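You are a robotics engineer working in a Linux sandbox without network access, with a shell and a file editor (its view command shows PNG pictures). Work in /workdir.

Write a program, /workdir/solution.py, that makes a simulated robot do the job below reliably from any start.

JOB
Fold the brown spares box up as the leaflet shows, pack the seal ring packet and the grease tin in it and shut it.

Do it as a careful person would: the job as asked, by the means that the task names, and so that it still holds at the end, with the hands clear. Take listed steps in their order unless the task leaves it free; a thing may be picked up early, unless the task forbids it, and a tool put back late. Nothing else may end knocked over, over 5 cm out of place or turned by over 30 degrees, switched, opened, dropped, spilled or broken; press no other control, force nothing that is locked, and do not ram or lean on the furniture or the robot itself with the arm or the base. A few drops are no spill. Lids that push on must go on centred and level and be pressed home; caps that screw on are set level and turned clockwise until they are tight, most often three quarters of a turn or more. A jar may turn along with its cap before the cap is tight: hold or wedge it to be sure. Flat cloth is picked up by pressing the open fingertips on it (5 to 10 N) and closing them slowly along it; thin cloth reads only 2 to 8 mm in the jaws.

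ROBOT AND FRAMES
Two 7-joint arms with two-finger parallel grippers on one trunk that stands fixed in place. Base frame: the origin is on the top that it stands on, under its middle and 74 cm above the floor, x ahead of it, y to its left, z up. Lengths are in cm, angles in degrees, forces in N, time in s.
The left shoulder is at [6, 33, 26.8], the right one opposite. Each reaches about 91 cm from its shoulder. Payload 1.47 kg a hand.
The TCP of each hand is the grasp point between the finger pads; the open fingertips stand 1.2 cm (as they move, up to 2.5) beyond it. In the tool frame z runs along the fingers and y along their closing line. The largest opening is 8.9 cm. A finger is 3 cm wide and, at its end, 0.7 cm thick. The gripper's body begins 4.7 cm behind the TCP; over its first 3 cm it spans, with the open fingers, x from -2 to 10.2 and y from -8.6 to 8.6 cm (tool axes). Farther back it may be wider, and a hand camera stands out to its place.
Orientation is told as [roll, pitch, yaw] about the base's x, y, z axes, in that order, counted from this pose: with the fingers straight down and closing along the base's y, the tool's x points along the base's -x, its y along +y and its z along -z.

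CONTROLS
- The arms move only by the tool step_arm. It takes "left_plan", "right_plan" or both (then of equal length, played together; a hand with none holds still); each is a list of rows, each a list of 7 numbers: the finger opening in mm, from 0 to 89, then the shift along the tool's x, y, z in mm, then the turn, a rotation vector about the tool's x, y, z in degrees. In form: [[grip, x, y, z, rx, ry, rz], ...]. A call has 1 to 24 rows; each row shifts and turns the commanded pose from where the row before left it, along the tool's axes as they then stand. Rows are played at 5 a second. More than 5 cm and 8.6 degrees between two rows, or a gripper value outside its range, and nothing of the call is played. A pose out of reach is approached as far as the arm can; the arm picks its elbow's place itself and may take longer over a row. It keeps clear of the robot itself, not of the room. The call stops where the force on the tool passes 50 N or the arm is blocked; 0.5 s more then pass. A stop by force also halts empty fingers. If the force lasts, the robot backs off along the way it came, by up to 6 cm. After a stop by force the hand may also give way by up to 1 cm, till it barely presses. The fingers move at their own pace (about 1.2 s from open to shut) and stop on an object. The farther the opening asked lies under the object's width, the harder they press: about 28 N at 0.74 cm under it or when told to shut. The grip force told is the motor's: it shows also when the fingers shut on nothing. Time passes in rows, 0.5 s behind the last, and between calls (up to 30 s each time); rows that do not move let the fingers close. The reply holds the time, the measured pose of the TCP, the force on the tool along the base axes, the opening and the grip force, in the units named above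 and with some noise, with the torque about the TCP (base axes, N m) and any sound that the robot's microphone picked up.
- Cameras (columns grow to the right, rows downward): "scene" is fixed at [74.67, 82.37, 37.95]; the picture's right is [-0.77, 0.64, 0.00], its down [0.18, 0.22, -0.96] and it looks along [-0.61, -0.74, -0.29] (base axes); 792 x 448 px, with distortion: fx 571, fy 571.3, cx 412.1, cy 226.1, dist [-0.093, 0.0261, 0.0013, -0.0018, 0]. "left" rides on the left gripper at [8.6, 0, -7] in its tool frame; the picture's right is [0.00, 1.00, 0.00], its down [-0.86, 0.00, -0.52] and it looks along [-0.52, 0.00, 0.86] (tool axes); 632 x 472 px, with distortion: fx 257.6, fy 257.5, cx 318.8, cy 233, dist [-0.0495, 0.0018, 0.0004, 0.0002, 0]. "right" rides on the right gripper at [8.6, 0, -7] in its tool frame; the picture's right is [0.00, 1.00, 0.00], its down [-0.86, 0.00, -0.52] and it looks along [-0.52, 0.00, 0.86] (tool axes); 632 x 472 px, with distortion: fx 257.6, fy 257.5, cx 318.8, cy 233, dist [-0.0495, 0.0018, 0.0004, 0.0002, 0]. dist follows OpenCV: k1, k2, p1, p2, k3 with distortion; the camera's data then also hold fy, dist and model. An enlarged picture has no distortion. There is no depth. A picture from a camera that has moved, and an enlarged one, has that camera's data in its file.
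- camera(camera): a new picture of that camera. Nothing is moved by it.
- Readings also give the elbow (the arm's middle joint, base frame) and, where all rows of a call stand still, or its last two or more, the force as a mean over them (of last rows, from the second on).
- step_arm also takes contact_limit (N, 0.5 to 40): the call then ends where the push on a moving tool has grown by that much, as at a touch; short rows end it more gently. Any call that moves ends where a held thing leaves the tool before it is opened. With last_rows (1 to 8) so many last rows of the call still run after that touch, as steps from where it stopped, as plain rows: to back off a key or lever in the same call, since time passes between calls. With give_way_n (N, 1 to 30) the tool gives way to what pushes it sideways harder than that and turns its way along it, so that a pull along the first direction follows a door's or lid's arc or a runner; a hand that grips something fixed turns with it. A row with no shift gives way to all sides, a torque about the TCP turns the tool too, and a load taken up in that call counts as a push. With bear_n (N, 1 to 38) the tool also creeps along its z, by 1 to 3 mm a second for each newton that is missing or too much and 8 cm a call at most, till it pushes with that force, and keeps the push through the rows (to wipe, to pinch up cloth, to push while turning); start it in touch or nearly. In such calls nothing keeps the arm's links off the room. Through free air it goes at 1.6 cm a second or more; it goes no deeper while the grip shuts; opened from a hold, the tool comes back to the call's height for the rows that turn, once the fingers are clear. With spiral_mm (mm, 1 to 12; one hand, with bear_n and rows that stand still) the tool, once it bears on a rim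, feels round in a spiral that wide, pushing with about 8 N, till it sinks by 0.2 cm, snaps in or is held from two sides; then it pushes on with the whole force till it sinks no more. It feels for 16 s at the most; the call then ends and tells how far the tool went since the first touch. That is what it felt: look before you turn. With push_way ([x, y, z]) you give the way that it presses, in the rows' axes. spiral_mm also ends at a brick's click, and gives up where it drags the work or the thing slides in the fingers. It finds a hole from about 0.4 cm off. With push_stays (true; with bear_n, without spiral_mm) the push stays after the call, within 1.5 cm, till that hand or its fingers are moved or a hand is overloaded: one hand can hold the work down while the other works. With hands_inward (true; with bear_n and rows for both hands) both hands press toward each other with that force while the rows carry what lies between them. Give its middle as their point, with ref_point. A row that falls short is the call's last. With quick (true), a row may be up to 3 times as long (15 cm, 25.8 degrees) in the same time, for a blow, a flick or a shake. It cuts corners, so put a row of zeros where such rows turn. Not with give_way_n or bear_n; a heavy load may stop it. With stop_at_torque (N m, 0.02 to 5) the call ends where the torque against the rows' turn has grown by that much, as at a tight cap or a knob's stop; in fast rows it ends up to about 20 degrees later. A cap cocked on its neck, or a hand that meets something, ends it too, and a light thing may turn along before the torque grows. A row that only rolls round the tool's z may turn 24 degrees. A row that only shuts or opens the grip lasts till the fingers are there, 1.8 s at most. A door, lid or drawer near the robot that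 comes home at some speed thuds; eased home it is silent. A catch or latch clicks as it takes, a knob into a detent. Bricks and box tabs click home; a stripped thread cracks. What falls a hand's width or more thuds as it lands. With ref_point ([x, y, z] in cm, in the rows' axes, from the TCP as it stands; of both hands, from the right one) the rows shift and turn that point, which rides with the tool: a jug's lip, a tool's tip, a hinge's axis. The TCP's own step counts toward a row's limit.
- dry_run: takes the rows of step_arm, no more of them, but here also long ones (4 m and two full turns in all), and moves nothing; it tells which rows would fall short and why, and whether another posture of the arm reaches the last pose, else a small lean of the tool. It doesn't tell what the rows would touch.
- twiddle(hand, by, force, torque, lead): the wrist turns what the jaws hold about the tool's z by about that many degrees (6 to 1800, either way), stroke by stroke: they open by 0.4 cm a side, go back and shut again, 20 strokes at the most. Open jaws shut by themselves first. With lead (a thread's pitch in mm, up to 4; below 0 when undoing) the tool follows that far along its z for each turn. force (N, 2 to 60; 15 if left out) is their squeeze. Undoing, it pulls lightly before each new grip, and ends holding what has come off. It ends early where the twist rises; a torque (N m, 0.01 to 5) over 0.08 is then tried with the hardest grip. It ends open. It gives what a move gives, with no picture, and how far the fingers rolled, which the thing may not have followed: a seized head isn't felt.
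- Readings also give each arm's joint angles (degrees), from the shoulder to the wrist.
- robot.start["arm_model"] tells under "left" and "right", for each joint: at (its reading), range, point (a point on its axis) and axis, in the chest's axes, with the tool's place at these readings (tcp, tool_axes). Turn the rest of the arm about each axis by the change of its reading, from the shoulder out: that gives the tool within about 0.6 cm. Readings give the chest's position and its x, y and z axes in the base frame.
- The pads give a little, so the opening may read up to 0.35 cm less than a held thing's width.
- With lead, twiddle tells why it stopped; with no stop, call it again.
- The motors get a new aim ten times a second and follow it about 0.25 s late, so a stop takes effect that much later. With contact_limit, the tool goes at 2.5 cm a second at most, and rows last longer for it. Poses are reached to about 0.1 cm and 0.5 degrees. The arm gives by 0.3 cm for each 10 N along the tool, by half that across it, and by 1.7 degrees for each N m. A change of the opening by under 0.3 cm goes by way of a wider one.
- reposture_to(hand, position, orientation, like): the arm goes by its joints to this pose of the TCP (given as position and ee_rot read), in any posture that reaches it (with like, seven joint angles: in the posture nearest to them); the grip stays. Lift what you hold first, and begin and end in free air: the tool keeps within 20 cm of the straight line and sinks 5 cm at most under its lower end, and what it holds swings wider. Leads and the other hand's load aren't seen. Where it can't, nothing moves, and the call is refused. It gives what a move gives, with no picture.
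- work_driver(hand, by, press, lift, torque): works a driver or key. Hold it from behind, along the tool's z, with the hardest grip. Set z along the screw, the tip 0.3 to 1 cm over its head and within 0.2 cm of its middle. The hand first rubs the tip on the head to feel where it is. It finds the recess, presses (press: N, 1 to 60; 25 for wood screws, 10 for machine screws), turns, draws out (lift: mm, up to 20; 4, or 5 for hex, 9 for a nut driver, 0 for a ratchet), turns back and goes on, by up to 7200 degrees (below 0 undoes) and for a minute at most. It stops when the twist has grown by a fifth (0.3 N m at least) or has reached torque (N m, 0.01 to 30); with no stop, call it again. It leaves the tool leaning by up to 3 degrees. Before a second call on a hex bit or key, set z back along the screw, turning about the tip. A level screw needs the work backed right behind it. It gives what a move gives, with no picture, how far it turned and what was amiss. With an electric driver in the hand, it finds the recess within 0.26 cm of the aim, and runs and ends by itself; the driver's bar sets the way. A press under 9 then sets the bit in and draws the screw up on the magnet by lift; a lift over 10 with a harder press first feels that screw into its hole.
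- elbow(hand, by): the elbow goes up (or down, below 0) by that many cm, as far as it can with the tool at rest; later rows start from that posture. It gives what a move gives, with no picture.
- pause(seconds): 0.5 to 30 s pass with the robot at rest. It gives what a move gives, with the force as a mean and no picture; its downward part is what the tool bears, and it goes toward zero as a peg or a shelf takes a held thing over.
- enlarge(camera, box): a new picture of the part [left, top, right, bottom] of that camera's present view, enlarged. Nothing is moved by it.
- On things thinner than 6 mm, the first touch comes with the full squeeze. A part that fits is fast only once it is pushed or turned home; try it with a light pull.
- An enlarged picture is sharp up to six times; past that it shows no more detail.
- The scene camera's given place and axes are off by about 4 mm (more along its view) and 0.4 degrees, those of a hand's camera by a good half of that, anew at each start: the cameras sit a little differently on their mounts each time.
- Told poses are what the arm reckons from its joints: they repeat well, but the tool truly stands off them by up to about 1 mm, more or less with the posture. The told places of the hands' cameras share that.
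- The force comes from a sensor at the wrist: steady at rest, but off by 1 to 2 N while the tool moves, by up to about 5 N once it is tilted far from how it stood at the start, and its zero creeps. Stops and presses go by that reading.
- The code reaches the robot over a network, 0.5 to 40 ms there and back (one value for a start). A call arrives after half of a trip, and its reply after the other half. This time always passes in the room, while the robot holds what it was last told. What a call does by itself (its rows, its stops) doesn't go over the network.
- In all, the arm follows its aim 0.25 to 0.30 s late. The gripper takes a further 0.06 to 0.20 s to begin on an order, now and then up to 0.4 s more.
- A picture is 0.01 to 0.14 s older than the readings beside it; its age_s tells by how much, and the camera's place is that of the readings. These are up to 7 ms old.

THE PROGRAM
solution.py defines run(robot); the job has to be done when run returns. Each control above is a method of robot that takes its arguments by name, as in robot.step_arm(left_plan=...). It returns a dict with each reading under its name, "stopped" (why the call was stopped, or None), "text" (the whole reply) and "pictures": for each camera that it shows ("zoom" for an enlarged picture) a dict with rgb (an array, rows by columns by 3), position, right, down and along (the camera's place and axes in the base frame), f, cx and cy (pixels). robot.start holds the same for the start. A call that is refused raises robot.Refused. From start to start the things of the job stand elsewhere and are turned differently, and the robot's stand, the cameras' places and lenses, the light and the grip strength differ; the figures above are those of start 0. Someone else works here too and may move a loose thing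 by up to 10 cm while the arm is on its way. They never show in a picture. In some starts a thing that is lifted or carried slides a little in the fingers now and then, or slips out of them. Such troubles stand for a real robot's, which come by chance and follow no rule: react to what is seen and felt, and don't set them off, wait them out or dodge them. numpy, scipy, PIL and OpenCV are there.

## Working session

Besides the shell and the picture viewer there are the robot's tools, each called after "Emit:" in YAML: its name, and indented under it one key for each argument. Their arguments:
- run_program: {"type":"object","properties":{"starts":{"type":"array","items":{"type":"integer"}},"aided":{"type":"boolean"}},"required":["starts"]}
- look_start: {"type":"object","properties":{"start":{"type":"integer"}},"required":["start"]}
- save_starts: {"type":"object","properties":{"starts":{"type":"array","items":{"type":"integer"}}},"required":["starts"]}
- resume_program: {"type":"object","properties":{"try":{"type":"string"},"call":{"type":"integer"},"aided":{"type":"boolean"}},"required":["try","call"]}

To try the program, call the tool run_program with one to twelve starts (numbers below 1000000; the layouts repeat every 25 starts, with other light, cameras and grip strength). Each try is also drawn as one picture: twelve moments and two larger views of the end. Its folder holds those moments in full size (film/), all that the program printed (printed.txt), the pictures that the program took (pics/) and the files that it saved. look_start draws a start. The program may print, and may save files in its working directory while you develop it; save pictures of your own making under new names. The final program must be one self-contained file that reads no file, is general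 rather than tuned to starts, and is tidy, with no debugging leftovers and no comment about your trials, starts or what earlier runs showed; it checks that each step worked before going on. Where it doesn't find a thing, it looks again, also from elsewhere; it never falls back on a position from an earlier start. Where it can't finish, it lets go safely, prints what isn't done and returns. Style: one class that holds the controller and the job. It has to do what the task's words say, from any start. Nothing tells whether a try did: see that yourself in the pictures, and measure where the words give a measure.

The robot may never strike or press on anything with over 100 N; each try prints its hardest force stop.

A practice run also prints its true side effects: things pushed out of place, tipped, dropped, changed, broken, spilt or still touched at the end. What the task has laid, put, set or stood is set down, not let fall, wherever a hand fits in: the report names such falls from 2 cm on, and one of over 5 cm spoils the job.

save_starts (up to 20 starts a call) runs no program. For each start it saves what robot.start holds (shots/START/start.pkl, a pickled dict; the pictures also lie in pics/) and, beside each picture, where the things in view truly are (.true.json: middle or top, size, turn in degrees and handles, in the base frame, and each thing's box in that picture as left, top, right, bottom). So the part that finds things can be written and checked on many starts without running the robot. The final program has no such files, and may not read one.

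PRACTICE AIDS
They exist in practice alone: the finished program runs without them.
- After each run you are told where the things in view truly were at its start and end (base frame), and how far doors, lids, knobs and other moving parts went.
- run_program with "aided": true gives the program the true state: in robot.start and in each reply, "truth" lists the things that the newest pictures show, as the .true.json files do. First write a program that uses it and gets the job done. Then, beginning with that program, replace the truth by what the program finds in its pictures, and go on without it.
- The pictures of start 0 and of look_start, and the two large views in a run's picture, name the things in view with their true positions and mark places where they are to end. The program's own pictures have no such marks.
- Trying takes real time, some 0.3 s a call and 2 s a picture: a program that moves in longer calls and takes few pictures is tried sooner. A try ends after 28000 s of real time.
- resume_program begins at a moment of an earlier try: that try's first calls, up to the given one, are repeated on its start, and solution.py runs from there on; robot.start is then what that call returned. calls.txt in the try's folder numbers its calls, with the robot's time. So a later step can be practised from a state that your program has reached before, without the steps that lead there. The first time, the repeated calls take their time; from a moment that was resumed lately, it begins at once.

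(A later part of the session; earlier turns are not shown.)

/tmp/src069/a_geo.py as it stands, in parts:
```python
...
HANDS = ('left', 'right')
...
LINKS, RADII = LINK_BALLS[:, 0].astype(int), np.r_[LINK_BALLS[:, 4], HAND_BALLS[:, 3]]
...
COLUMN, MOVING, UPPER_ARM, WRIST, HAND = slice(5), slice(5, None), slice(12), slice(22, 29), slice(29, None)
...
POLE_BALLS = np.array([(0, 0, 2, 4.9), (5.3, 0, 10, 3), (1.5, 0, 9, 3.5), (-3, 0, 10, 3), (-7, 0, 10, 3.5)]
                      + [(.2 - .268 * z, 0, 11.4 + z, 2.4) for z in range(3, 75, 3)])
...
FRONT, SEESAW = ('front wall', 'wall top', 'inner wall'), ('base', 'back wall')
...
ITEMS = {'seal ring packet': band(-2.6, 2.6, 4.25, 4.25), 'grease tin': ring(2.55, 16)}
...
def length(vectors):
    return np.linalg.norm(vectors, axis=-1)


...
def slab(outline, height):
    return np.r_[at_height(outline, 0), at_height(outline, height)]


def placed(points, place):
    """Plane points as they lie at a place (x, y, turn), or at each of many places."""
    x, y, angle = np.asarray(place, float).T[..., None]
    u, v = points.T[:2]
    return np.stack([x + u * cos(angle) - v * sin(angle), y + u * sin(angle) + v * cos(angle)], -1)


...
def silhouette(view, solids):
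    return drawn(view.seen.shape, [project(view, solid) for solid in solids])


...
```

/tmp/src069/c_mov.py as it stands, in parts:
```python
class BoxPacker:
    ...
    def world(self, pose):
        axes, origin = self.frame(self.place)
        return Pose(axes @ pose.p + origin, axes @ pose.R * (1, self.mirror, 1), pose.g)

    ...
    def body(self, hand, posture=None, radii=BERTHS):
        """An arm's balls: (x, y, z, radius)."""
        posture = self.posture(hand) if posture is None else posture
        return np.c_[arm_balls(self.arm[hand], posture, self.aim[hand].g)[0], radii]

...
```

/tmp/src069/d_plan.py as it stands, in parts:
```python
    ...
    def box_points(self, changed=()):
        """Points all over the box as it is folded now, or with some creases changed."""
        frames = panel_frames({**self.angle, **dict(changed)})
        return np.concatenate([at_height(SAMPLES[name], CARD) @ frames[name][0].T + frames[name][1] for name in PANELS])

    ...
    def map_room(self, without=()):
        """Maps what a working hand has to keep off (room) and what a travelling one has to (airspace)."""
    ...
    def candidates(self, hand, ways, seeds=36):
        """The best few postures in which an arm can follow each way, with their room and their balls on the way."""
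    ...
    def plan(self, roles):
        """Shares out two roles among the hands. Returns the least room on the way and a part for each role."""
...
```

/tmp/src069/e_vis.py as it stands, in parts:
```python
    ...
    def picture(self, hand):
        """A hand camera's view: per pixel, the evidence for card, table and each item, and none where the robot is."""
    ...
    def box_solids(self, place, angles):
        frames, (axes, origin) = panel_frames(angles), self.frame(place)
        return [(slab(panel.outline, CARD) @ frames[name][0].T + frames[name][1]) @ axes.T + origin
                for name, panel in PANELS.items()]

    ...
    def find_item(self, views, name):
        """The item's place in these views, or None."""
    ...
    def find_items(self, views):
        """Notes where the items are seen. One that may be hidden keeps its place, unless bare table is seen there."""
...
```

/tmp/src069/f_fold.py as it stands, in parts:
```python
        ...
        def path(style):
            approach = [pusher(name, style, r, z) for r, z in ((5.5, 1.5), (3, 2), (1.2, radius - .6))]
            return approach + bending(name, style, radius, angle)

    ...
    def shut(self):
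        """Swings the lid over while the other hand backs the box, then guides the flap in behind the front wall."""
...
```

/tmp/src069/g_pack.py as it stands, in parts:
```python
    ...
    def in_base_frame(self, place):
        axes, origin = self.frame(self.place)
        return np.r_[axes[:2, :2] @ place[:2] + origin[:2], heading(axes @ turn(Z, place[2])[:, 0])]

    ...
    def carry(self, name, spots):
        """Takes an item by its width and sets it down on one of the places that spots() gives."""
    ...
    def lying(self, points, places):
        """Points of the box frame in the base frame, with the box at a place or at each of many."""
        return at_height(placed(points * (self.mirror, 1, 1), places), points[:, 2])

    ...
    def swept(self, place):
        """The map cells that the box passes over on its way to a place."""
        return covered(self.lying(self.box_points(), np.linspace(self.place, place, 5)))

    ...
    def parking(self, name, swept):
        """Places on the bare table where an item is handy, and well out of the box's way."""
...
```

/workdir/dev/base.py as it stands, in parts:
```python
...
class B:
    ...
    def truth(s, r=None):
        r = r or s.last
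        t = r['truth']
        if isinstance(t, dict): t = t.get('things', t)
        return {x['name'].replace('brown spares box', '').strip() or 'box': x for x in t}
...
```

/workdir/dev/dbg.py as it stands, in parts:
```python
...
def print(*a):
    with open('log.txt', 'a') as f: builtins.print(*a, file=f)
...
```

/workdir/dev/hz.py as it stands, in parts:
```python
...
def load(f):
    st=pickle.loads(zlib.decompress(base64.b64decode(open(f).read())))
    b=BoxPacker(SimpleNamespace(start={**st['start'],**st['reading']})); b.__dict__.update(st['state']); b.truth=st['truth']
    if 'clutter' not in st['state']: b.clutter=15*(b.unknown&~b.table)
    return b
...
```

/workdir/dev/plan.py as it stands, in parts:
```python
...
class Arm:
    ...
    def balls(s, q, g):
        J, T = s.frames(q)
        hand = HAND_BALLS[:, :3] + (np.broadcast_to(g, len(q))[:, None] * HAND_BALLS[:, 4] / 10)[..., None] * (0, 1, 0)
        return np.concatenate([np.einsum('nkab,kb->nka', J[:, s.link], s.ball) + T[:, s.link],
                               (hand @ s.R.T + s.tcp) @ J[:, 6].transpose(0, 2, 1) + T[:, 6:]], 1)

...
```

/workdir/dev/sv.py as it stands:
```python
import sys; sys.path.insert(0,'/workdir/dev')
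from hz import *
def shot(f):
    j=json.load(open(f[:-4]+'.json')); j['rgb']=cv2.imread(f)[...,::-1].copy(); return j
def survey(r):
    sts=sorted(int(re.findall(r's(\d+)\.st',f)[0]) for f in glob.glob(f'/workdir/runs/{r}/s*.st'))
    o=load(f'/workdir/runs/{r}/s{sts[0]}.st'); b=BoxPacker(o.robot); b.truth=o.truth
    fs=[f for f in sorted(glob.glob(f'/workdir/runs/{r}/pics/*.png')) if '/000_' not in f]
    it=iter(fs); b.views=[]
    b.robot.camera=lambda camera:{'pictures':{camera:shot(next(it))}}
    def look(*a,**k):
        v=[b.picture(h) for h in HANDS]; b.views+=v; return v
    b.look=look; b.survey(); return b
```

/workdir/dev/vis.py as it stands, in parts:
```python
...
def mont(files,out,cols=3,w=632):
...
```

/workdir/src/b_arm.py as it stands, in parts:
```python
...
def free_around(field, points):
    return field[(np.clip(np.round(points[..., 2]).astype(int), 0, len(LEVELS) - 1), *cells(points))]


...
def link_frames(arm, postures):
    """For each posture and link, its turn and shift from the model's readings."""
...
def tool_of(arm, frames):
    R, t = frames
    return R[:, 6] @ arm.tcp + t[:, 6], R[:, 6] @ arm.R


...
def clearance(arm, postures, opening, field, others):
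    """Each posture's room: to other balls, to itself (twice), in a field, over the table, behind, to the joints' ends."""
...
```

```bash
cd /workdir && cat > dev/roll.py <<'E'
import sys,re
for f in sys.argv[1:]:
    t=open(f+'/log.txt').read()
    for m in re.finditer(r'ROLL THE FRONT WALL OVER\n(.*?)\n(?=LOCK|ROLL|END|FOLD)',t,re.S):
        s=m[1][m[1].rfind('  room'):]; L=[l for l in s.split('\n') if l.startswith('     .')]
        if len(L)<8: continue
        F=[[float(x) for x in a.split()] for l in L for a in re.findall(r'[lr]\[(.*?)\]',l)]
        print(f[5:],re.findall(r"\((-?\d+, \d+, \d+)\)",s)[:1],'maxFu %.0f Fv %.0f'%(max(abs(x[0]) for x in F),max(abs(x[1]) for x in F)),re.findall(r'\[[^\[]*\]$',L[-4].strip())[0],'WT',','.join(re.findall(r'WT=(\d+)',' '.join(L))),'IW',re.findall(r'IW=(\d+)',' '.join(L))[-1:],'!' if 'Trying' in s else '')
E
python3 dev/roll.py runs/069_* runs/065_* runs/063_*; grep -n "arc = \[(a" /tmp/src065/f_fold.py
```

```text
069_start32 ['5, 180, 0'] maxFu 4 Fv 10 [-0.8  1.6 -7.9] WT 8,25,41,51,64,68,71,73,77,94,96 IW ['63'] !
069_start32 ['5, 180, 0'] maxFu 3 Fv 3 [-0.1 -0.3 -0.6] WT 64,76,80,70,65,60,46,34,75,79,72 IW ['108'] 
069_start34 ['5, 180, 15'] maxFu 7 Fv 8 [-0.3 -0.5  2.4] WT 7,47,67,70,72,84,89,84,75,91,96,92,70,72 IW ['109'] 
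069_start36 ['5, 180, 15'] maxFu 5 Fv 7 [-0.4 -0.3  1.6] WT 7,55,73,78,85,89,82,75,72,89,95,87,70 IW ['109'] 
069_start37 ['5, 180, 15'] maxFu 10 Fv 20 [ -0.5   4.2 -13.5] WT 7,15,18,66,57,39,48,43,57,70 IW ['11'] !
069_start37 ['5, 0, 15'] maxFu 5 Fv 15 [ 0.   0.5 -3.5] WT 53,67,70,74,72,76,79,87,82,75,86,96,85,76,78,73 IW ['103'] !
069_start40 ['5, 0, 15'] maxFu 7 Fv 15 [-0.8  0.7 -5.7] WT 7,37,52,64,69,72,76,84,80,73,79,86,91,77,70,76 IW ['103'] 
069_start41 ['5, 0, 15'] maxFu 4 Fv 6 [-0.2  0.1  1.1] WT 12,64,73,84,96,93,75,72 IW ['108'] 
069_start43 ['5, 180, 15'] maxFu 5 Fv 7 [-0.7 -0.3  2.3] WT 13,61,64,68,71,84,90,80,71,88,94,88,71 IW ['109'] 
069_start44 ['5, 180, 0'] maxFu 6 Fv 11 [-0.9  0.5 -9. ] WT 7,34,49,61,65,72,76,78,80,94,97,85,72,77 IW ['100'] !
065_start0 ['5, 0, 15'] maxFu 4 Fv 7 [-0.4  0.2 -1.7] WT 13,79,81,87,90,86,88,96,91,72 IW ['108'] 
065_start11 ['5, 0, 15'] maxFu 3 Fv 8 [-0.3 -0.3  1.5] WT 7,79,84,92,90,97,93,76,71 IW ['103'] !
065_start13 ['5, 180, 0'] maxFu 4 Fv 6 [-0.3 -0.   1.5] WT 15,80,88,97,90,70,72 IW ['108'] 
065_start15 ['5, 0, 15'] maxFu 4 Fv 6 [-0.4  0.1 -1.7] WT 9,79,81,88,80,93,97,90,70 IW ['109'] 
065_start17 ['5, 0, 15'] maxFu 4 Fv 8 [-0.3  0.3  1.5] WT 17,81,83,91,80,71,81,92,96,90,72 IW ['108'] 
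065_start21 ['5, 0, 15'] maxFu 4 Fv 6 [-0.3  0.4 -1.4] WT 7,75,77,84,76,89,94,89,70 IW ['108'] 
065_start7 ['5, 0, 15'] maxFu 6 Fv 8 [-0.4  0.4 -2.1] WT 7,35,37,39,46,36,34,36,43,57 IW ['121'] 
065_start7 ['5, 0, 15'] maxFu 5 Fv 10 [-0.2  0.2 -0.6] WT 34,39,47 IW ['80'] !
065_start7 ['5, 0, 15'] maxFu 5 Fv 11 [-0.3  0.2 -0.9] WT 41,47 IW ['80'] !
065_start9 ['5, 0, 0'] maxFu 4 Fv 6 [-0.3 -0.3  1.6] WT 7,80,82,89,82,74,88,94,89,72 IW ['108'] 
063_start1 ['5, 0, 0'] maxFu 3 Fv 6 [-0.5  0.5 -2.5] WT 14,77,79,85,89,83,81,88,93,86,70 IW ['110'] 
063_start18 ['5, 0, 15'] maxFu 4 Fv 6 [-0.7 -0.1  2.3] WT 9,72,76,78,80,94,90,96,90,70 IW ['108'] 
063_start2 ['5, 0, 0'] maxFu 3 Fv 5 [-0.4  0.  -1.9] WT 14,76,79,83,96,93,70,74 IW ['107'] 
063_start20 ['5, 0, 15'] maxFu 10 Fv 6 [-0.3  0.6 -2.3] WT 14,80,82,86,79,88,93,86,69,72 IW ['109'] 
063_start3 ['5, 0, 15'] maxFu 4 Fv 6 [-0.4  0.3 -2. ] WT 13,79,82,89,80,72,86,91,85,72 IW ['108'] 
063_start5 ['5, 0, 0'] maxFu 4 Fv 6 [-0.5 -0.1  2.2] WT 7,64,66,68,76,79,82,87,92,82,72 IW ['108'] 
063_start8 ['5, 0, 15'] maxFu 4 Fv 7 [-0.4  0.4 -2. ] WT 7,77,80,87,83,74,87,92,89,71 IW ['109'] 
063_start9 ['5, 0, 0'] maxFu 9 Fv 6 [-0.6 -0.4  2.3] WT 9,28,32,36,38,36,41,45,56,58 IW ['123'] 
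063_start9 ['5, 0, 0'] maxFu 6 Fv 11 [-0.3  0.   0.4] WT 28,31,38 IW ['74'] !
063_start9 ['5, 180, 15'] maxFu 6 Fv 13 [-0.3 -0.1  0.8] WT 39 IW ['74'] !
119:            arc = [(a, np.interp(a, (125, 165), (1.9, 4.3))) for a in range(90, 181, 10)]
```

```bash
cd /workdir && dev/f 069_start40 "SHUT THE" 1 32 | cut -c1-150 | tail -14; dev/f 069_start44 "SHUT THE" 1 70 | cut -c1-120 | tail -22;  grep -A12 "PACK THE SEAL" runs/069_start40/log.txt | cut -c1-140 | head -3; cat dev/pc; ls runs/069_start40/film
```

```text
774 l[0.5 13. 4.2] r[-0.1 -10.8 2.8] L=1 [-0.1 0.1 0.]
775 l[0.4 9. 3.2] r[0. -10.9 2.9] [-0.1 0.1 0.]
776 l[0.2 7.6 2.2] r[0.2 -9.3 2.3] [-0.1 0.1 0.]
777 l[-0.3 11.4 5.] r[0.1 -9.6 2.2] L=3 [-0.1 0.1 0.]
778 l[0.5 8.8 3.8] r[0.1 -9.9 1.8] [-0.1 0.1 0.]
779 l[0.7 6.6 2.7] r[0.5 -8.1 1.4] [-0.1 0.1 0.]
   STOP 780 step_arm stopped in row 16 (left hand): the force on the tool changed by as much as was asked; the commanded pose now l l[0.9 1.7 0.9]z22.
780 l[1.2 1.7 1.3] L=56 FL=75 fBE=98 [-0.1 0.1 0.]
Trying to shut the lid: a wing does not go in.
  #789 t1401 [21. -6.3 -7.1] err [0.3 -0. -0.2] BW=0/5 L=34/20 FL=58/75
FOLD THE FAR WING
  room 2.9 [(l, (28.5, 180, 15)), (r)]
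  #809 t1444 [21. -6.1 -7.4] err [0.3 0.2 -0.5] BW=0/0 L=34/15 fG=103/90
  disturbed 801 [1.1 4.4 6.]
660 l[-0.8 10.9 2.1] r[-0. -9.5 3.] FL=82 [-0.3 0. -0.]
661 l[-0.4 6.5 1.3] r[0.1 -9.3 3.] [-0.3 0. -0.]
662 l[-0.9 11.4 3.5] r[0.1 -10.4 2.5] L=0 [-0.3 0. -0.]
663 l[-0.3 8.3 2.5] r[0.1 -10.3 2.4] [-0.3 0. -0.]
664 l[-0.1 8.6 2.7] r[0. -10.1 2.4] [-0.3 0. -0.]
665 l[-0.3 6.8 2.] r[0. -8.7 1.8] [-0.3 0. -0.]
666 l[-0.7 10.2 4.3] r[0.1 -8.9 1.9] L=3 [-0.3 0. -0.]
667 l[0.2 7.5 3.] r[0.2 -8.9 1.8] [-0.3 0. -0.]
668 l[0.2 7.6 3.] r[0.3 -8.9 1.8] [-0.3 0. -0.]
669 l[-0.5 5.7 2.6] r[0.1 -8.1 1.4] [-0.3 0. -0.]
670 l[0.6 -0.2 1.5] BW=90 L=66 FL=73 [-0.1 0.1 -1.2]
671 l[-0.3 3. 5.5] r[-0.1 -2.2 0.] L=64 FL=94 [-0.1 0.1 -1.2]
672 l[0.1 2.4 8.5] r[0.1 -3. 0.1] L=77 FL=116 [-0.1 -0. -1.2]
673 l[0.1 0.2 2.2] r[-0.1 -0.4 0.3] L=82 FL=95 [-0.1 -0. -1.2]
674 l[-0.2 0.5 2.2] L=88 FL=91 [-0.1 -0. -1.2]
675 l[-0.1 -0.3 0.5] L=90 [-0.1 -0. -1.2]
676 l[-0.1 -0.6 1.4] FL=88 [-0.1 -0. -1.2]
677 l[-0. 0.2 1.7] L=93 [-0.1 -0. -1.2]
678 l[-0.5 0.6 4.5] [-0.1 -0. -1.2]
  #689 t1115 [24.6 -6.2 -12.5] err [0.1 -0.2 0.2] WT=32/82 IW=46/97 BW=88/88 L=90/93 FL=75/87
The box is folded, packed and shut.
END t1115 real 1077 cpu 77
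PACK THE SEAL RING PACKET
  room 2.8 [('r', None), ('l', None)]
     . 691 r[-0.2 -0.1  0.7]  [-0.2  0.  -0.2]
#!/usr/bin/env python3
# dev/pc run cols width call...  -> /tmp/a.png of the pictures taken by those calls
import sys,glob,re; sys.path.insert(0,'/workdir/dev'); from vis import mont
d=glob.glob('/workdir/runs/'+sys.argv[1]+'*')[0]
calls=[int(l.split()[0]) for l in open(d+'/calls.txt') if l.split()[-1]=='camera']
pics=sorted(glob.glob(d+'/pics/*.png'),key=lambda f:int(re.findall(r'(\d+)_[a-z]+\.png',f)[0]))
m=dict(zip(calls[::-1],pics[::-1])); mont([m[int(c)] for c in sys.argv[4:]],'/tmp/a.png',int(sys.argv[2]),int(sys.argv[3]))
00_0s.png
01_53s.png
02_121s.png
03_193s.png
04_272s.png
05_442s.png
06_615s.png
07_887s.png
08_1042s.png
09_1282s.png
10_1504s.png
11_1843s.png
```

```bash
cd /workdir && dev/f 069_start40 "SHUT THE" 1 19 | cut -c1-150; sed -n '752,790p' runs/069_start40/calls.txt | tr '\n' ';'; grep -B1 "SHUT THE" runs/069_start40/log.txt | cut -c1-200; ls runs/069_start40 | tr '\n' ' '
```

```text
SHUT THE LID
  room 1.4 [(l, (3, 0, 12)), (r, (3, 0, 0))]
758 l[0.3 -0.4 0.2] r[0.2 -0.4 -0.3] [-0.1 0.1 0.]
759 l[0.5 0.6 0.1] FL=90 [-0.1 0.1 0.]
760 l[0.1 2.2 0.2] r[0.4 -2.2 -0.3] FL=92 [-0.1 0.1 0.]
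761 l[0.2 3.9 0.] r[0.3 -3.2 0.5] [-0.1 0.1 0.]
762 l[0.1 5.1 2.7] r[0.4 -3.9 0.4] [-0.1 0.1 0.]
763 l[0.3 5.8 0.6] r[0.3 -4.7 0.5] [-0.1 0.1 0.]
764 l[0.2 5.6 0.6] r[0.3 -4.9 0.5] [-0.1 0.1 0.]
765 l[0.3 6.1 0.4] r[0.4 -5.2 0.8] [-0.1 0.1 0.]
766 l[-0.4 9.6 0.7] r[-0. -9. 2.3] FL=89 [-0.1 0.1 0.]
767 l[-0.1 9.9 0.5] r[0. -9.2 2.3] [-0.1 0.1 0.]
768 l[0.6 7.5 0.4] r[0.4 -8.4 1.9] [-0.1 0.1 0.]
769 l[-0.1 11.3 1.8] r[-0.1 -10. 2.6] [-0.1 0.1 0.]
770 l[0.2 8.8 1.2] r[0.1 -10.3 2.4] FL=86 [-0.1 0.1 0.]
771 l[-0. 7.6 0.9] r[0.2 -8.9 2.1] [-0.1 0.1 0.]
772 l[0.7 12.5 2.8] r[0.3 -10.3 2.5] [-0.1 0.1 0.]
773 l[0.7 7.5 1.7] r[0.7 -9.7 1.7] FL=84 [-0.1 0.1 0.]
774 l[0.5 13. 4.2] r[-0.1 -10.8 2.8] L=1 [-0.1 0.1 0.]
752 1350.3 s reposture_to;753 1350.3 s camera;754 1350.3 s camera;755 1354.0 s step_arm;756 1354.1 s camera;757 1354.1 s camera;758 1355.3 s step_arm;759 1356.5 s step_arm;760 1357.3 s step_arm;761 1358.0 s step_arm;762 1358.8 s step_arm;763 1359.6 s step_arm;764 1360.4 s step_arm;765 1361.2 s step_arm;766 1362.2 s step_arm;767 1363.0 s step_arm;768 1363.7 s step_arm;769 1364.9 s step_arm;770 1365.7 s step_arm;771 1366.5 s step_arm;772 1367.7 s step_arm;773 1368.5 s step_arm;774 1369.6 s step_arm;775 1370.4 s step_arm;776 1371.2 s step_arm;777 1372.4 s step_arm;778 1373.2 s step_arm;779 1374.0 s step_arm;780 1388.7 s step_arm;781 1389.9 s step_arm;782 1392.0 s step_arm;783 1394.1 s reposture_to;784 1397.2 s reposture_to;785 1398.5 s reposture_to;786 1400.3 s reposture_to;787 1401.4 s reposture_to;788 1401.5 s camera;789 1401.5 s camera;790 1404.6 s step_arm;  #745 t1335 [20.8 -6.  -6.4] err [ 0.1 -0.1 -0. ] 
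SHUT THE LID
calls.txt film film.png log.txt pics printed.txt s1002.st s1009.st s102.st s129.st s157.st s17.st s175.st s209.st s234.st s262.st s290.st s318.st s340.st s397.st s40.st s423.st s485.st s520.st s538.st s574.st s604.st s632.st s652.st s682.st s70.st s700.st s720.st s745.st s789.st s809.st s828.st s846.st s866.st s882.st s886.st s907.st s938.st s959.st s980.st solution.py v1002.vw v1009.vw v102.vw v129.vw v157.vw v175.vw v209.vw v234.vw v262.vw v290.vw v318.vw v340.vw v397.vw v40.vw v423.vw v485.vw v520.vw v538.vw v574.vw v604.vw v632.vw v652.vw v682.vw v70.vw v700.vw v720.vw v745.vw v789.vw v809.vw v828.vw v846.vw v866.vw v882.vw v886.vw v907.vw v938.vw v959.vw v980.vw 
```

```bash
cd /workdir && dev/pc 069_start40 3 520 756 757 788 789 837 838; cat > /tmp/t7.py <<'E'
import sys; sys.path.insert(0,'/workdir/dev')
from hz import *
b=load('/workdir/runs/069_start40/s745.st'); b.map_room()
roles=next(b.shut())
for k in range(3):
    r,parts=b.plan(roles); p=parts[0]; print(r,p.style,p.posture)
    for i,(bw,l) in ((1,(0,0)),(2,(90,0)),(3,(90,40))):
        pts=b.lying(b.box_points({'back wall':bw,'lid':l}),b.place); d=length(p.balls[i][:,None]-pts).min(1)-RADII; print('  ',bw,l,[(j,round(d[j],1)) for j in np.argsort(d[:34])[:3]])
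E
python3 /tmp/t7.py | sed 's/np.[a-z0-9]*//g'
```

```text
0.9309534138069324 (3, 0, 12) [[-28.2 -34.2  36.2 163.1  21.2  60.   71.6]]
   0 0 [((29), (4.4)), ((31), (5.1)), ((30), (5.5))]
   90 0 [((29), (5.5)), ((31), (5.8)), ((30), (6.5))]
   90 40 [((29), (7.3)), ((30), (8.2)), ((31), (8.3))]
1.0283217343217004 (3, 0, 12) [[ 45.7 -37.  -42.7 162.7 -26.2  61.9 111.1]]
   0 0 [((29), (4.4)), ((31), (5.1)), ((30), (5.5))]
   90 0 [((29), (5.5)), ((31), (5.8)), ((30), (6.5))]
   90 40 [((29), (7.3)), ((30), (8.2)), ((31), (8.3))]
1.3532327096868393 (3, 0, 12) [[  66.8   12.6  -67.3  137.4 -167.   -50.5 -107. ]]
   0 0 [((29), (4.4)), ((31), (5.1)), ((30), (5.5))]
   90 0 [((29), (5.5)), ((31), (5.8)), ((30), (6.5))]
   90 40 [((29), (7.3)), ((30), (8.2)), ((31), (8.3))]
```

View /tmp/a.png

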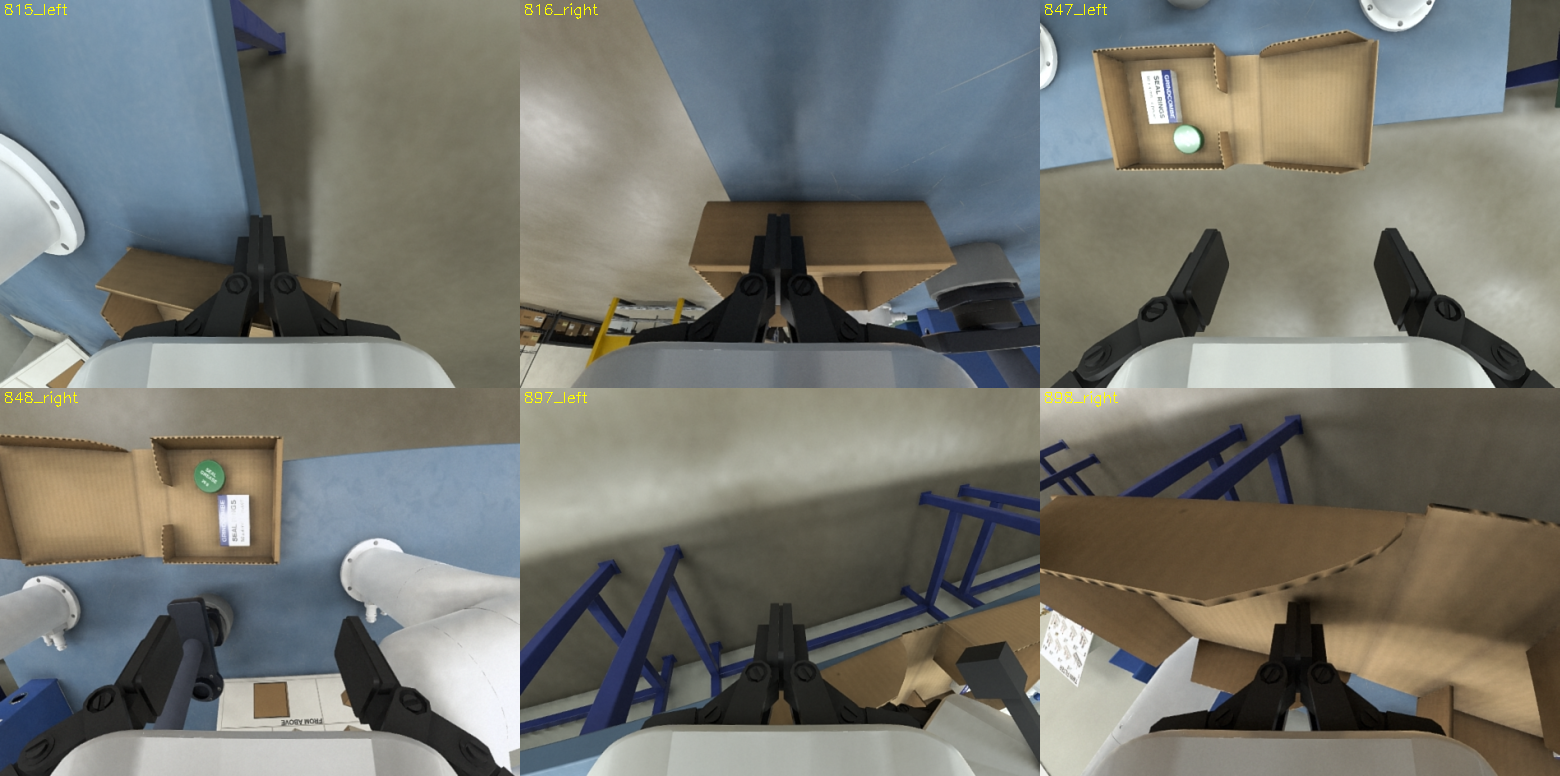

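```bash
cd /workdir && cat > dev/gl.py <<'E'
import sys; sys.path.insert(0,'/workdir/dev')
from sv import *
def glances(r):
    d='/workdir/runs/'+r
    calls=[int(l.split()[0]) for l in open(d+'/calls.txt') if l.split()[-1]=='camera']
    pics=sorted(glob.glob(d+'/pics/*.png'),key=lambda f:int(re.findall(r'(\d+)_[a-z]+\.png',f)[0])); m=dict(zip(calls[::-1],pics[::-1]))
    sts=sorted(int(re.findall(r's(\d+)\.st',f)[0]) for f in glob.glob(d+'/s*.st'))
    for c in calls[1::2]:
        if c>sts[0] and c not in sts: yield c,f'{d}/s{max(s for s in sts if s<c)}.st',(m[c-1],m[c])
def views(st,fs):
    b=load(st); b.robot_discs=lambda v:[]; it=iter(fs); b.robot.camera=lambda camera:{'pictures':{camera:shot(next(it))}}
    return b,[b.picture(h) for h in HANDS]
if __name__=='__main__':
  A=[]
  for r in sys.argv[1:]:
    flagged=[int(x) for x in re.findall(r'disturbed (\d+) \[[^\]]*\]\n',open(f'/workdir/runs/{r}/log.txt').read())]
    for c,st,fs in glances(r):
        b,vs=views(st,fs); row=[c in flagged]
        for d in ((0,0,0),(3,0,0),(0,-3,0),(-5,4,0)):
            S=b.box_solids(b.place+d,b.angle); t,k=(sum((v.evidence[kind][silhouette(v,S)>0]>0).sum() for v in vs) for kind in ('table','card'))
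            row.append(t/(t+k+300))
        A.append(row)
  A=np.array(A); np.set_printoptions(precision=3)
  print('flagged',np.sort(A[A[:,0]>0,1])); 
  for j in (1,2,3,4): print(j,np.percentile(A[A[:,0]==0,j],[5,25,50,75,95]))
E
python3 dev/gl.py 069_start{40,41,36,34,43}
```

```text
flagged [0.    0.    0.    0.    0.    0.    0.    0.    0.    0.    0.001 0.001 0.001 0.001 0.002 0.002 0.002 0.002 0.002 0.003 0.003 0.003 0.003 0.003 0.006 0.008 0.014 0.017 0.031 0.045]
1 [0.    0.001 0.002 0.005 0.025]
2 [0.002 0.029 0.092 0.148 0.208]
3 [0.001 0.008 0.026 0.06  0.135]
4 [0.012 0.08  0.186 0.251 0.456]
```

```bash
cd /workdir && cat > /tmp/t8.py <<'E'
import sys; sys.path.insert(0,'/workdir/dev')
from gl import *
from vis import mont
ims=[]
for a in sys.argv[1:]:
    r,cs=a.split(':')
    for c,st,fs in glances(r):
        if str(c) in cs.split(','):
            b,vs=views(st,fs); b.items={n:None for n in ITEMS}; b.find_items(vs); n='grease tin'; t=np.array(b.truth[n]['centre'])
            print(r,c,b.items[n][:2]-t[:2],[None if (p:=b.find_item([v],n)) is None else p[:2]-t[:2] for v in vs])
            v,f=min(zip(vs,fs),key=lambda x:length(x[0].position-t)); s=shot(f)
            im=cv2.undistort(s['rgb'],np.r_[np.c_[np.diag(v.focus),v.centre],[Z]],np.array(s['dist'],float))[...,::-1].copy()
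            for m,col in ((v.evidence[n]>0,(0,0,255)),(silhouette(v,[slab(placed(ITEMS[n],b.items[n]),1.8)])>0,(0,255,255))):
                cv2.drawContours(im,cv2.findContours(m.astype('u1'),cv2.RETR_LIST,cv2.CHAIN_APPROX_NONE)[0],-1,col,1)
            ims.append(im)
mont(ims,'/tmp/a.png',3,520)
E
python3 /tmp/t8.py 069_start41:243,248 069_start36:847,855 069_start44:579,588
```

```text
069_start41 243 [-1.9 -0.4] [array([-1.8, -0.5]), None]
069_start41 248 [-0.1 -0.2] [array([-0.1, -0.2]), None]
069_start36 847 [ 0.2 -1.9] [array([ 0.2, -1.9]), None]
069_start36 855 [ 0.2 -0.2] [None, array([ 0.2, -0.2])]
069_start44 579 [-0.7  0.8] [array([-0.7,  0.8]), None]
069_start44 588 [0.  0.1] [array([0. , 0.1]), None]
```

View /tmp/a.png

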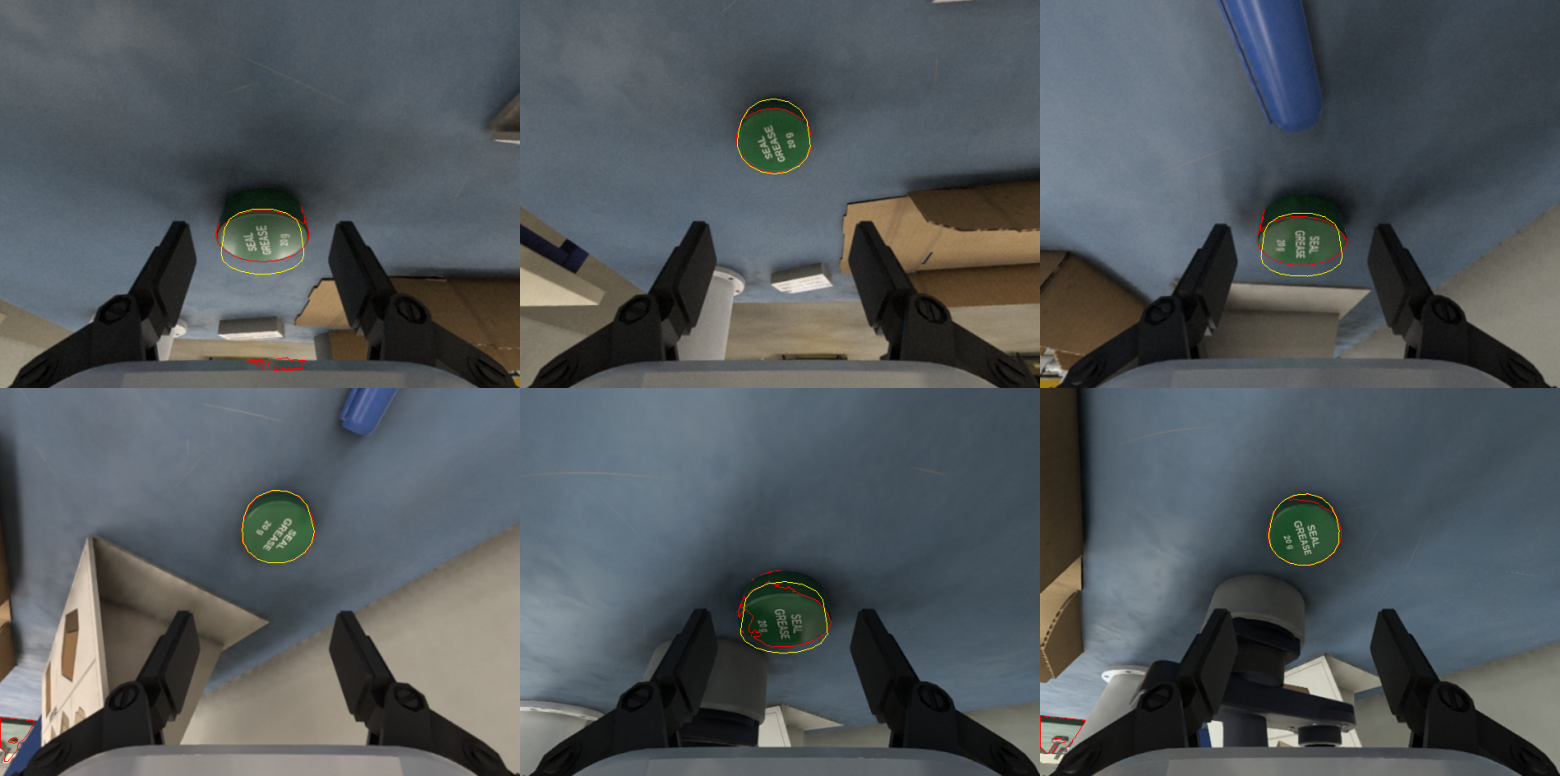

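```bash
cd /workdir && head -24 runs/069_start43/log.txt | cut -c1-260 | grep -v '^     \.' ; grep -B8 -A6 "BUMP 91" runs/069_start43/log.txt | cut -c1-330; head -1 runs/069_start36/log.txt | cut -c1-200;  grep -B6 -A3 "BUMP 278" runs/069_start36/log.txt | cut -c1-330; dev/pc 069_start43 2 600 102 103
```

```text
table [ -6.5 -80. ] [59.5 47. ] leaflet [ 34.5  -7.5 258. ] [array([ 2. , 15.1, 76.5]), array([14.2, 15.7,  5. ])]
  #16 t21 [ 15.1 -12.4 182.8] err [-0.1 -0.  -0.1] 
RAISE THE SIDES
  room -9.0 ->  [ 17.8  12.  144. ] 2.5 11s
SET THE GREASE TIN ASIDE
  room 2.8 [('r', array([ 24.7, -48.3, -87.2])), ('l', None)]
  #41 t75 [ 15.1 -12.4 183. ] err [-0.1 -0.   0.1] 
SET THE SEAL RING PACKET ASIDE
  room 1.1 [('r', None), ('l', None)]
  #59 t102 [ 15.1 -12.4 182.9] err [-0.1 -0.   0. ] 
SET THE SEAL RING PACKET ASIDE
  room 2.8 [('l', None), ('r', None)]
     . 70 l[-0.2 -0.1  0.5]  [ 0.1  0.  -0. ]
     . 71 l[-1.3 -0.5  4.8]  [ 0.1  0.  -0. ]
     . 72 l[-1.9 -0.2  4.7]  [ 0.1  0.  -0. ]
  #78 t128 [ 15.2 -12.4 182.9] err [-0.1 -0.   0. ] 
SET THE SEAL RING PACKET ASIDE
  room -0.1 [('r', array([22.8, 31.3,  2.9])), ('l', None)]
     . 89 r[ 0.  -0.2 -0.2] g75.5  [ 0.1  0.  -0. ]
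     . 90 r[ 0.  -0.1 -0.1] g51.2  [ 0.1  0.  -0. ]
   BUMP 91 leaflet [ 2.1 -1.1  0.   1.2] step_arm None [ 37.2 -57.4 -17.9 138.8 -15.1  97.1  25.7] [ 37.2 -57.5 -17.8 138.8 -15.1  97.1  25.7] [ -54.6  -55.3  110.4  115.7 -101.5  -51.7  -62.2] [ -73.4  -31.5   63.4  154.3 -120.9  -43.5  -78.7]
   BUMP 92 leaflet [ 0.9 -0.2  0.   0.4] step_arm None [ 37.2 -57.5 -17.8 138.8 -15.1  97.1  25.7] [ 37.2 -57.4 -17.8 138.8 -15.1  97.1  25.7] [ -73.4  -31.5   63.4  154.3 -120.9  -43.5  -78.7] [-124.   -20.6   88.4  139.8 -129.5  -38.8  -73.1]
     . 92 r[-0.4 -0.2 -0.6] g51.2  [ 0.1  0.  -0. ]
   STOP 93 step_arm stopped in row 2 (right hand): the force on the tool changed by as much as was asked; the commanded pose now l l[-0.1 -0.2  0. ]z33.8 r[-0.1 -0.1  2. ]z3.7
     . 93 r[-0.1 -0.4  1.8] g51.2  [ 0.1  0.  -0. ]
The seal ring packet touched something on its way down.
     . 94 r[ 0.  -0.4  0.1] g63.4  [ 0.1  0.  -0. ]
table [ -6.5 -80. ] [60.5 47. ] leaflet [ 34.5 -10.  266. ] [array([  4. ,  17.9, 104.5]), array([16.6, 26.1,  2. ])]
  room 2.5 [('l', ((np.float64(8.0), 0), 0, 315)), ('r', None)]
     . 273 r[-0.2  0.  -0.1]  [ 0.1  0.1 -0.1]
     . 274 r[0.4 2.2 5.8]  [ 0.1  0.1 -0.1]
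     . 275 r[-2.7  2.7 13. ]  [ 0.1  0.1 -0.1]
     . 276 r[-0.7  2.4 12.8]  [ 0.1  0.1 -0.1]
     . 277 r[-0.1  0.5 11.7]  [ 0.1  0.1 -0.1]
   BUMP 278 leaflet [ 0.7 -0.3  0.  -0.2] step_arm None [ 137.1   24.   -88.2  155.6 -133.4  -41.1 -139.8] [ 112.    35.1  -68.2  136.6 -128.5  -50.3 -142.4] [ 10.6  -1.6  36.3 159.8  69.6  31.6  85.1] [ 10.5  -1.8  36.2 160.   69.2  31.6  85.4]
     . 278 l[ 0.5 -0.9  0.5] r[ 1.5  4.  11.8] fFE=1 nS=75 nFE=168 [ 1.  -2.2 -3.7]
     . 280 l[-0.5 -0.2 -0.1] r[ 1.1  3.2 11.7] nFE=95 [ 0.8 -2.1 -3.2]
  #290 t493 [ 23.5  -2.1 164.8] err [ 0.  -0.  -0.2] fFE=0/-1 nS=75/75 nFE=98/95
```

View /tmp/a.png

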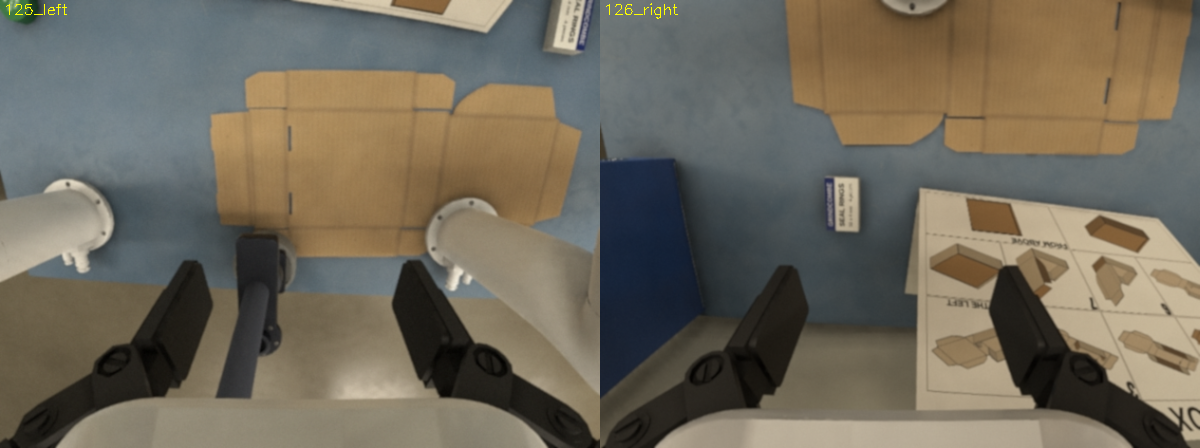

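```bash
cd /workdir && cat > /tmp/t9.py <<'E'
import sys; sys.path.insert(0,'/workdir/dev')
from hz import *
b=load('/workdir/runs/069_start43/s78.st'); n='seal ring packet'; b.map_room([n]); print(b.items)
h='right'; arm=b.arm[h]; fixed=np.r_[POLE_BALLS,b.body('left')[COLUMN]]
Q=np.array([[-54.6,-55.3,110.4,115.7,-101.5,-51.7,-62.2],[-73.4,-31.5,63.4,154.3,-120.9,-43.5,-78.7],[-124.,-20.6,88.4,139.8,-129.5,-38.8,-73.1]])
print(np.c_[clearance(arm,Q,51,b.room,fixed),tool_of(arm,link_frames(arm,Q))[0]])
sw=b.swept(np.array([17.8,12,144])); print([b.in_base_frame(s) for s in b.parking(n,sw)[::4]])
roles=next(b.carry(n,partial(b.parking,n,sw)))
for h in HANDS:
    for p in sorted(b.candidates(h,roles[0]),key=lambda p:-p.room)[:3]: print(h,'%.1f'%p.room,p.posture,[b.world(x).p for x in p.path[1:4]],(free_around(b.room,p.balls)-RADII)[:,7:].min(1))
E
python3 /tmp/t9.py | sed 's/array//g'
```

```text
{'seal ring packet': ([15.6, 13.8, 77. ]), 'grease tin': ([37.7, 37.2,  0. ])}
[[  0.3  15.4  24.8  13.    6.4  15.   10.3  15.5  13.5   2.9]
 [ 14.9   1.3   3.7  -0.2  13.9  22.9   4.2  33.7 -26.2  10.5]
 [ 23.9   5.7   9.3   5.6  13.8  30.5   7.8  38.9 -42.6  10.4]]
[([ 39.5, -42.5,   0. ]), ([ 16.5, -65. ,   0. ])]
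```

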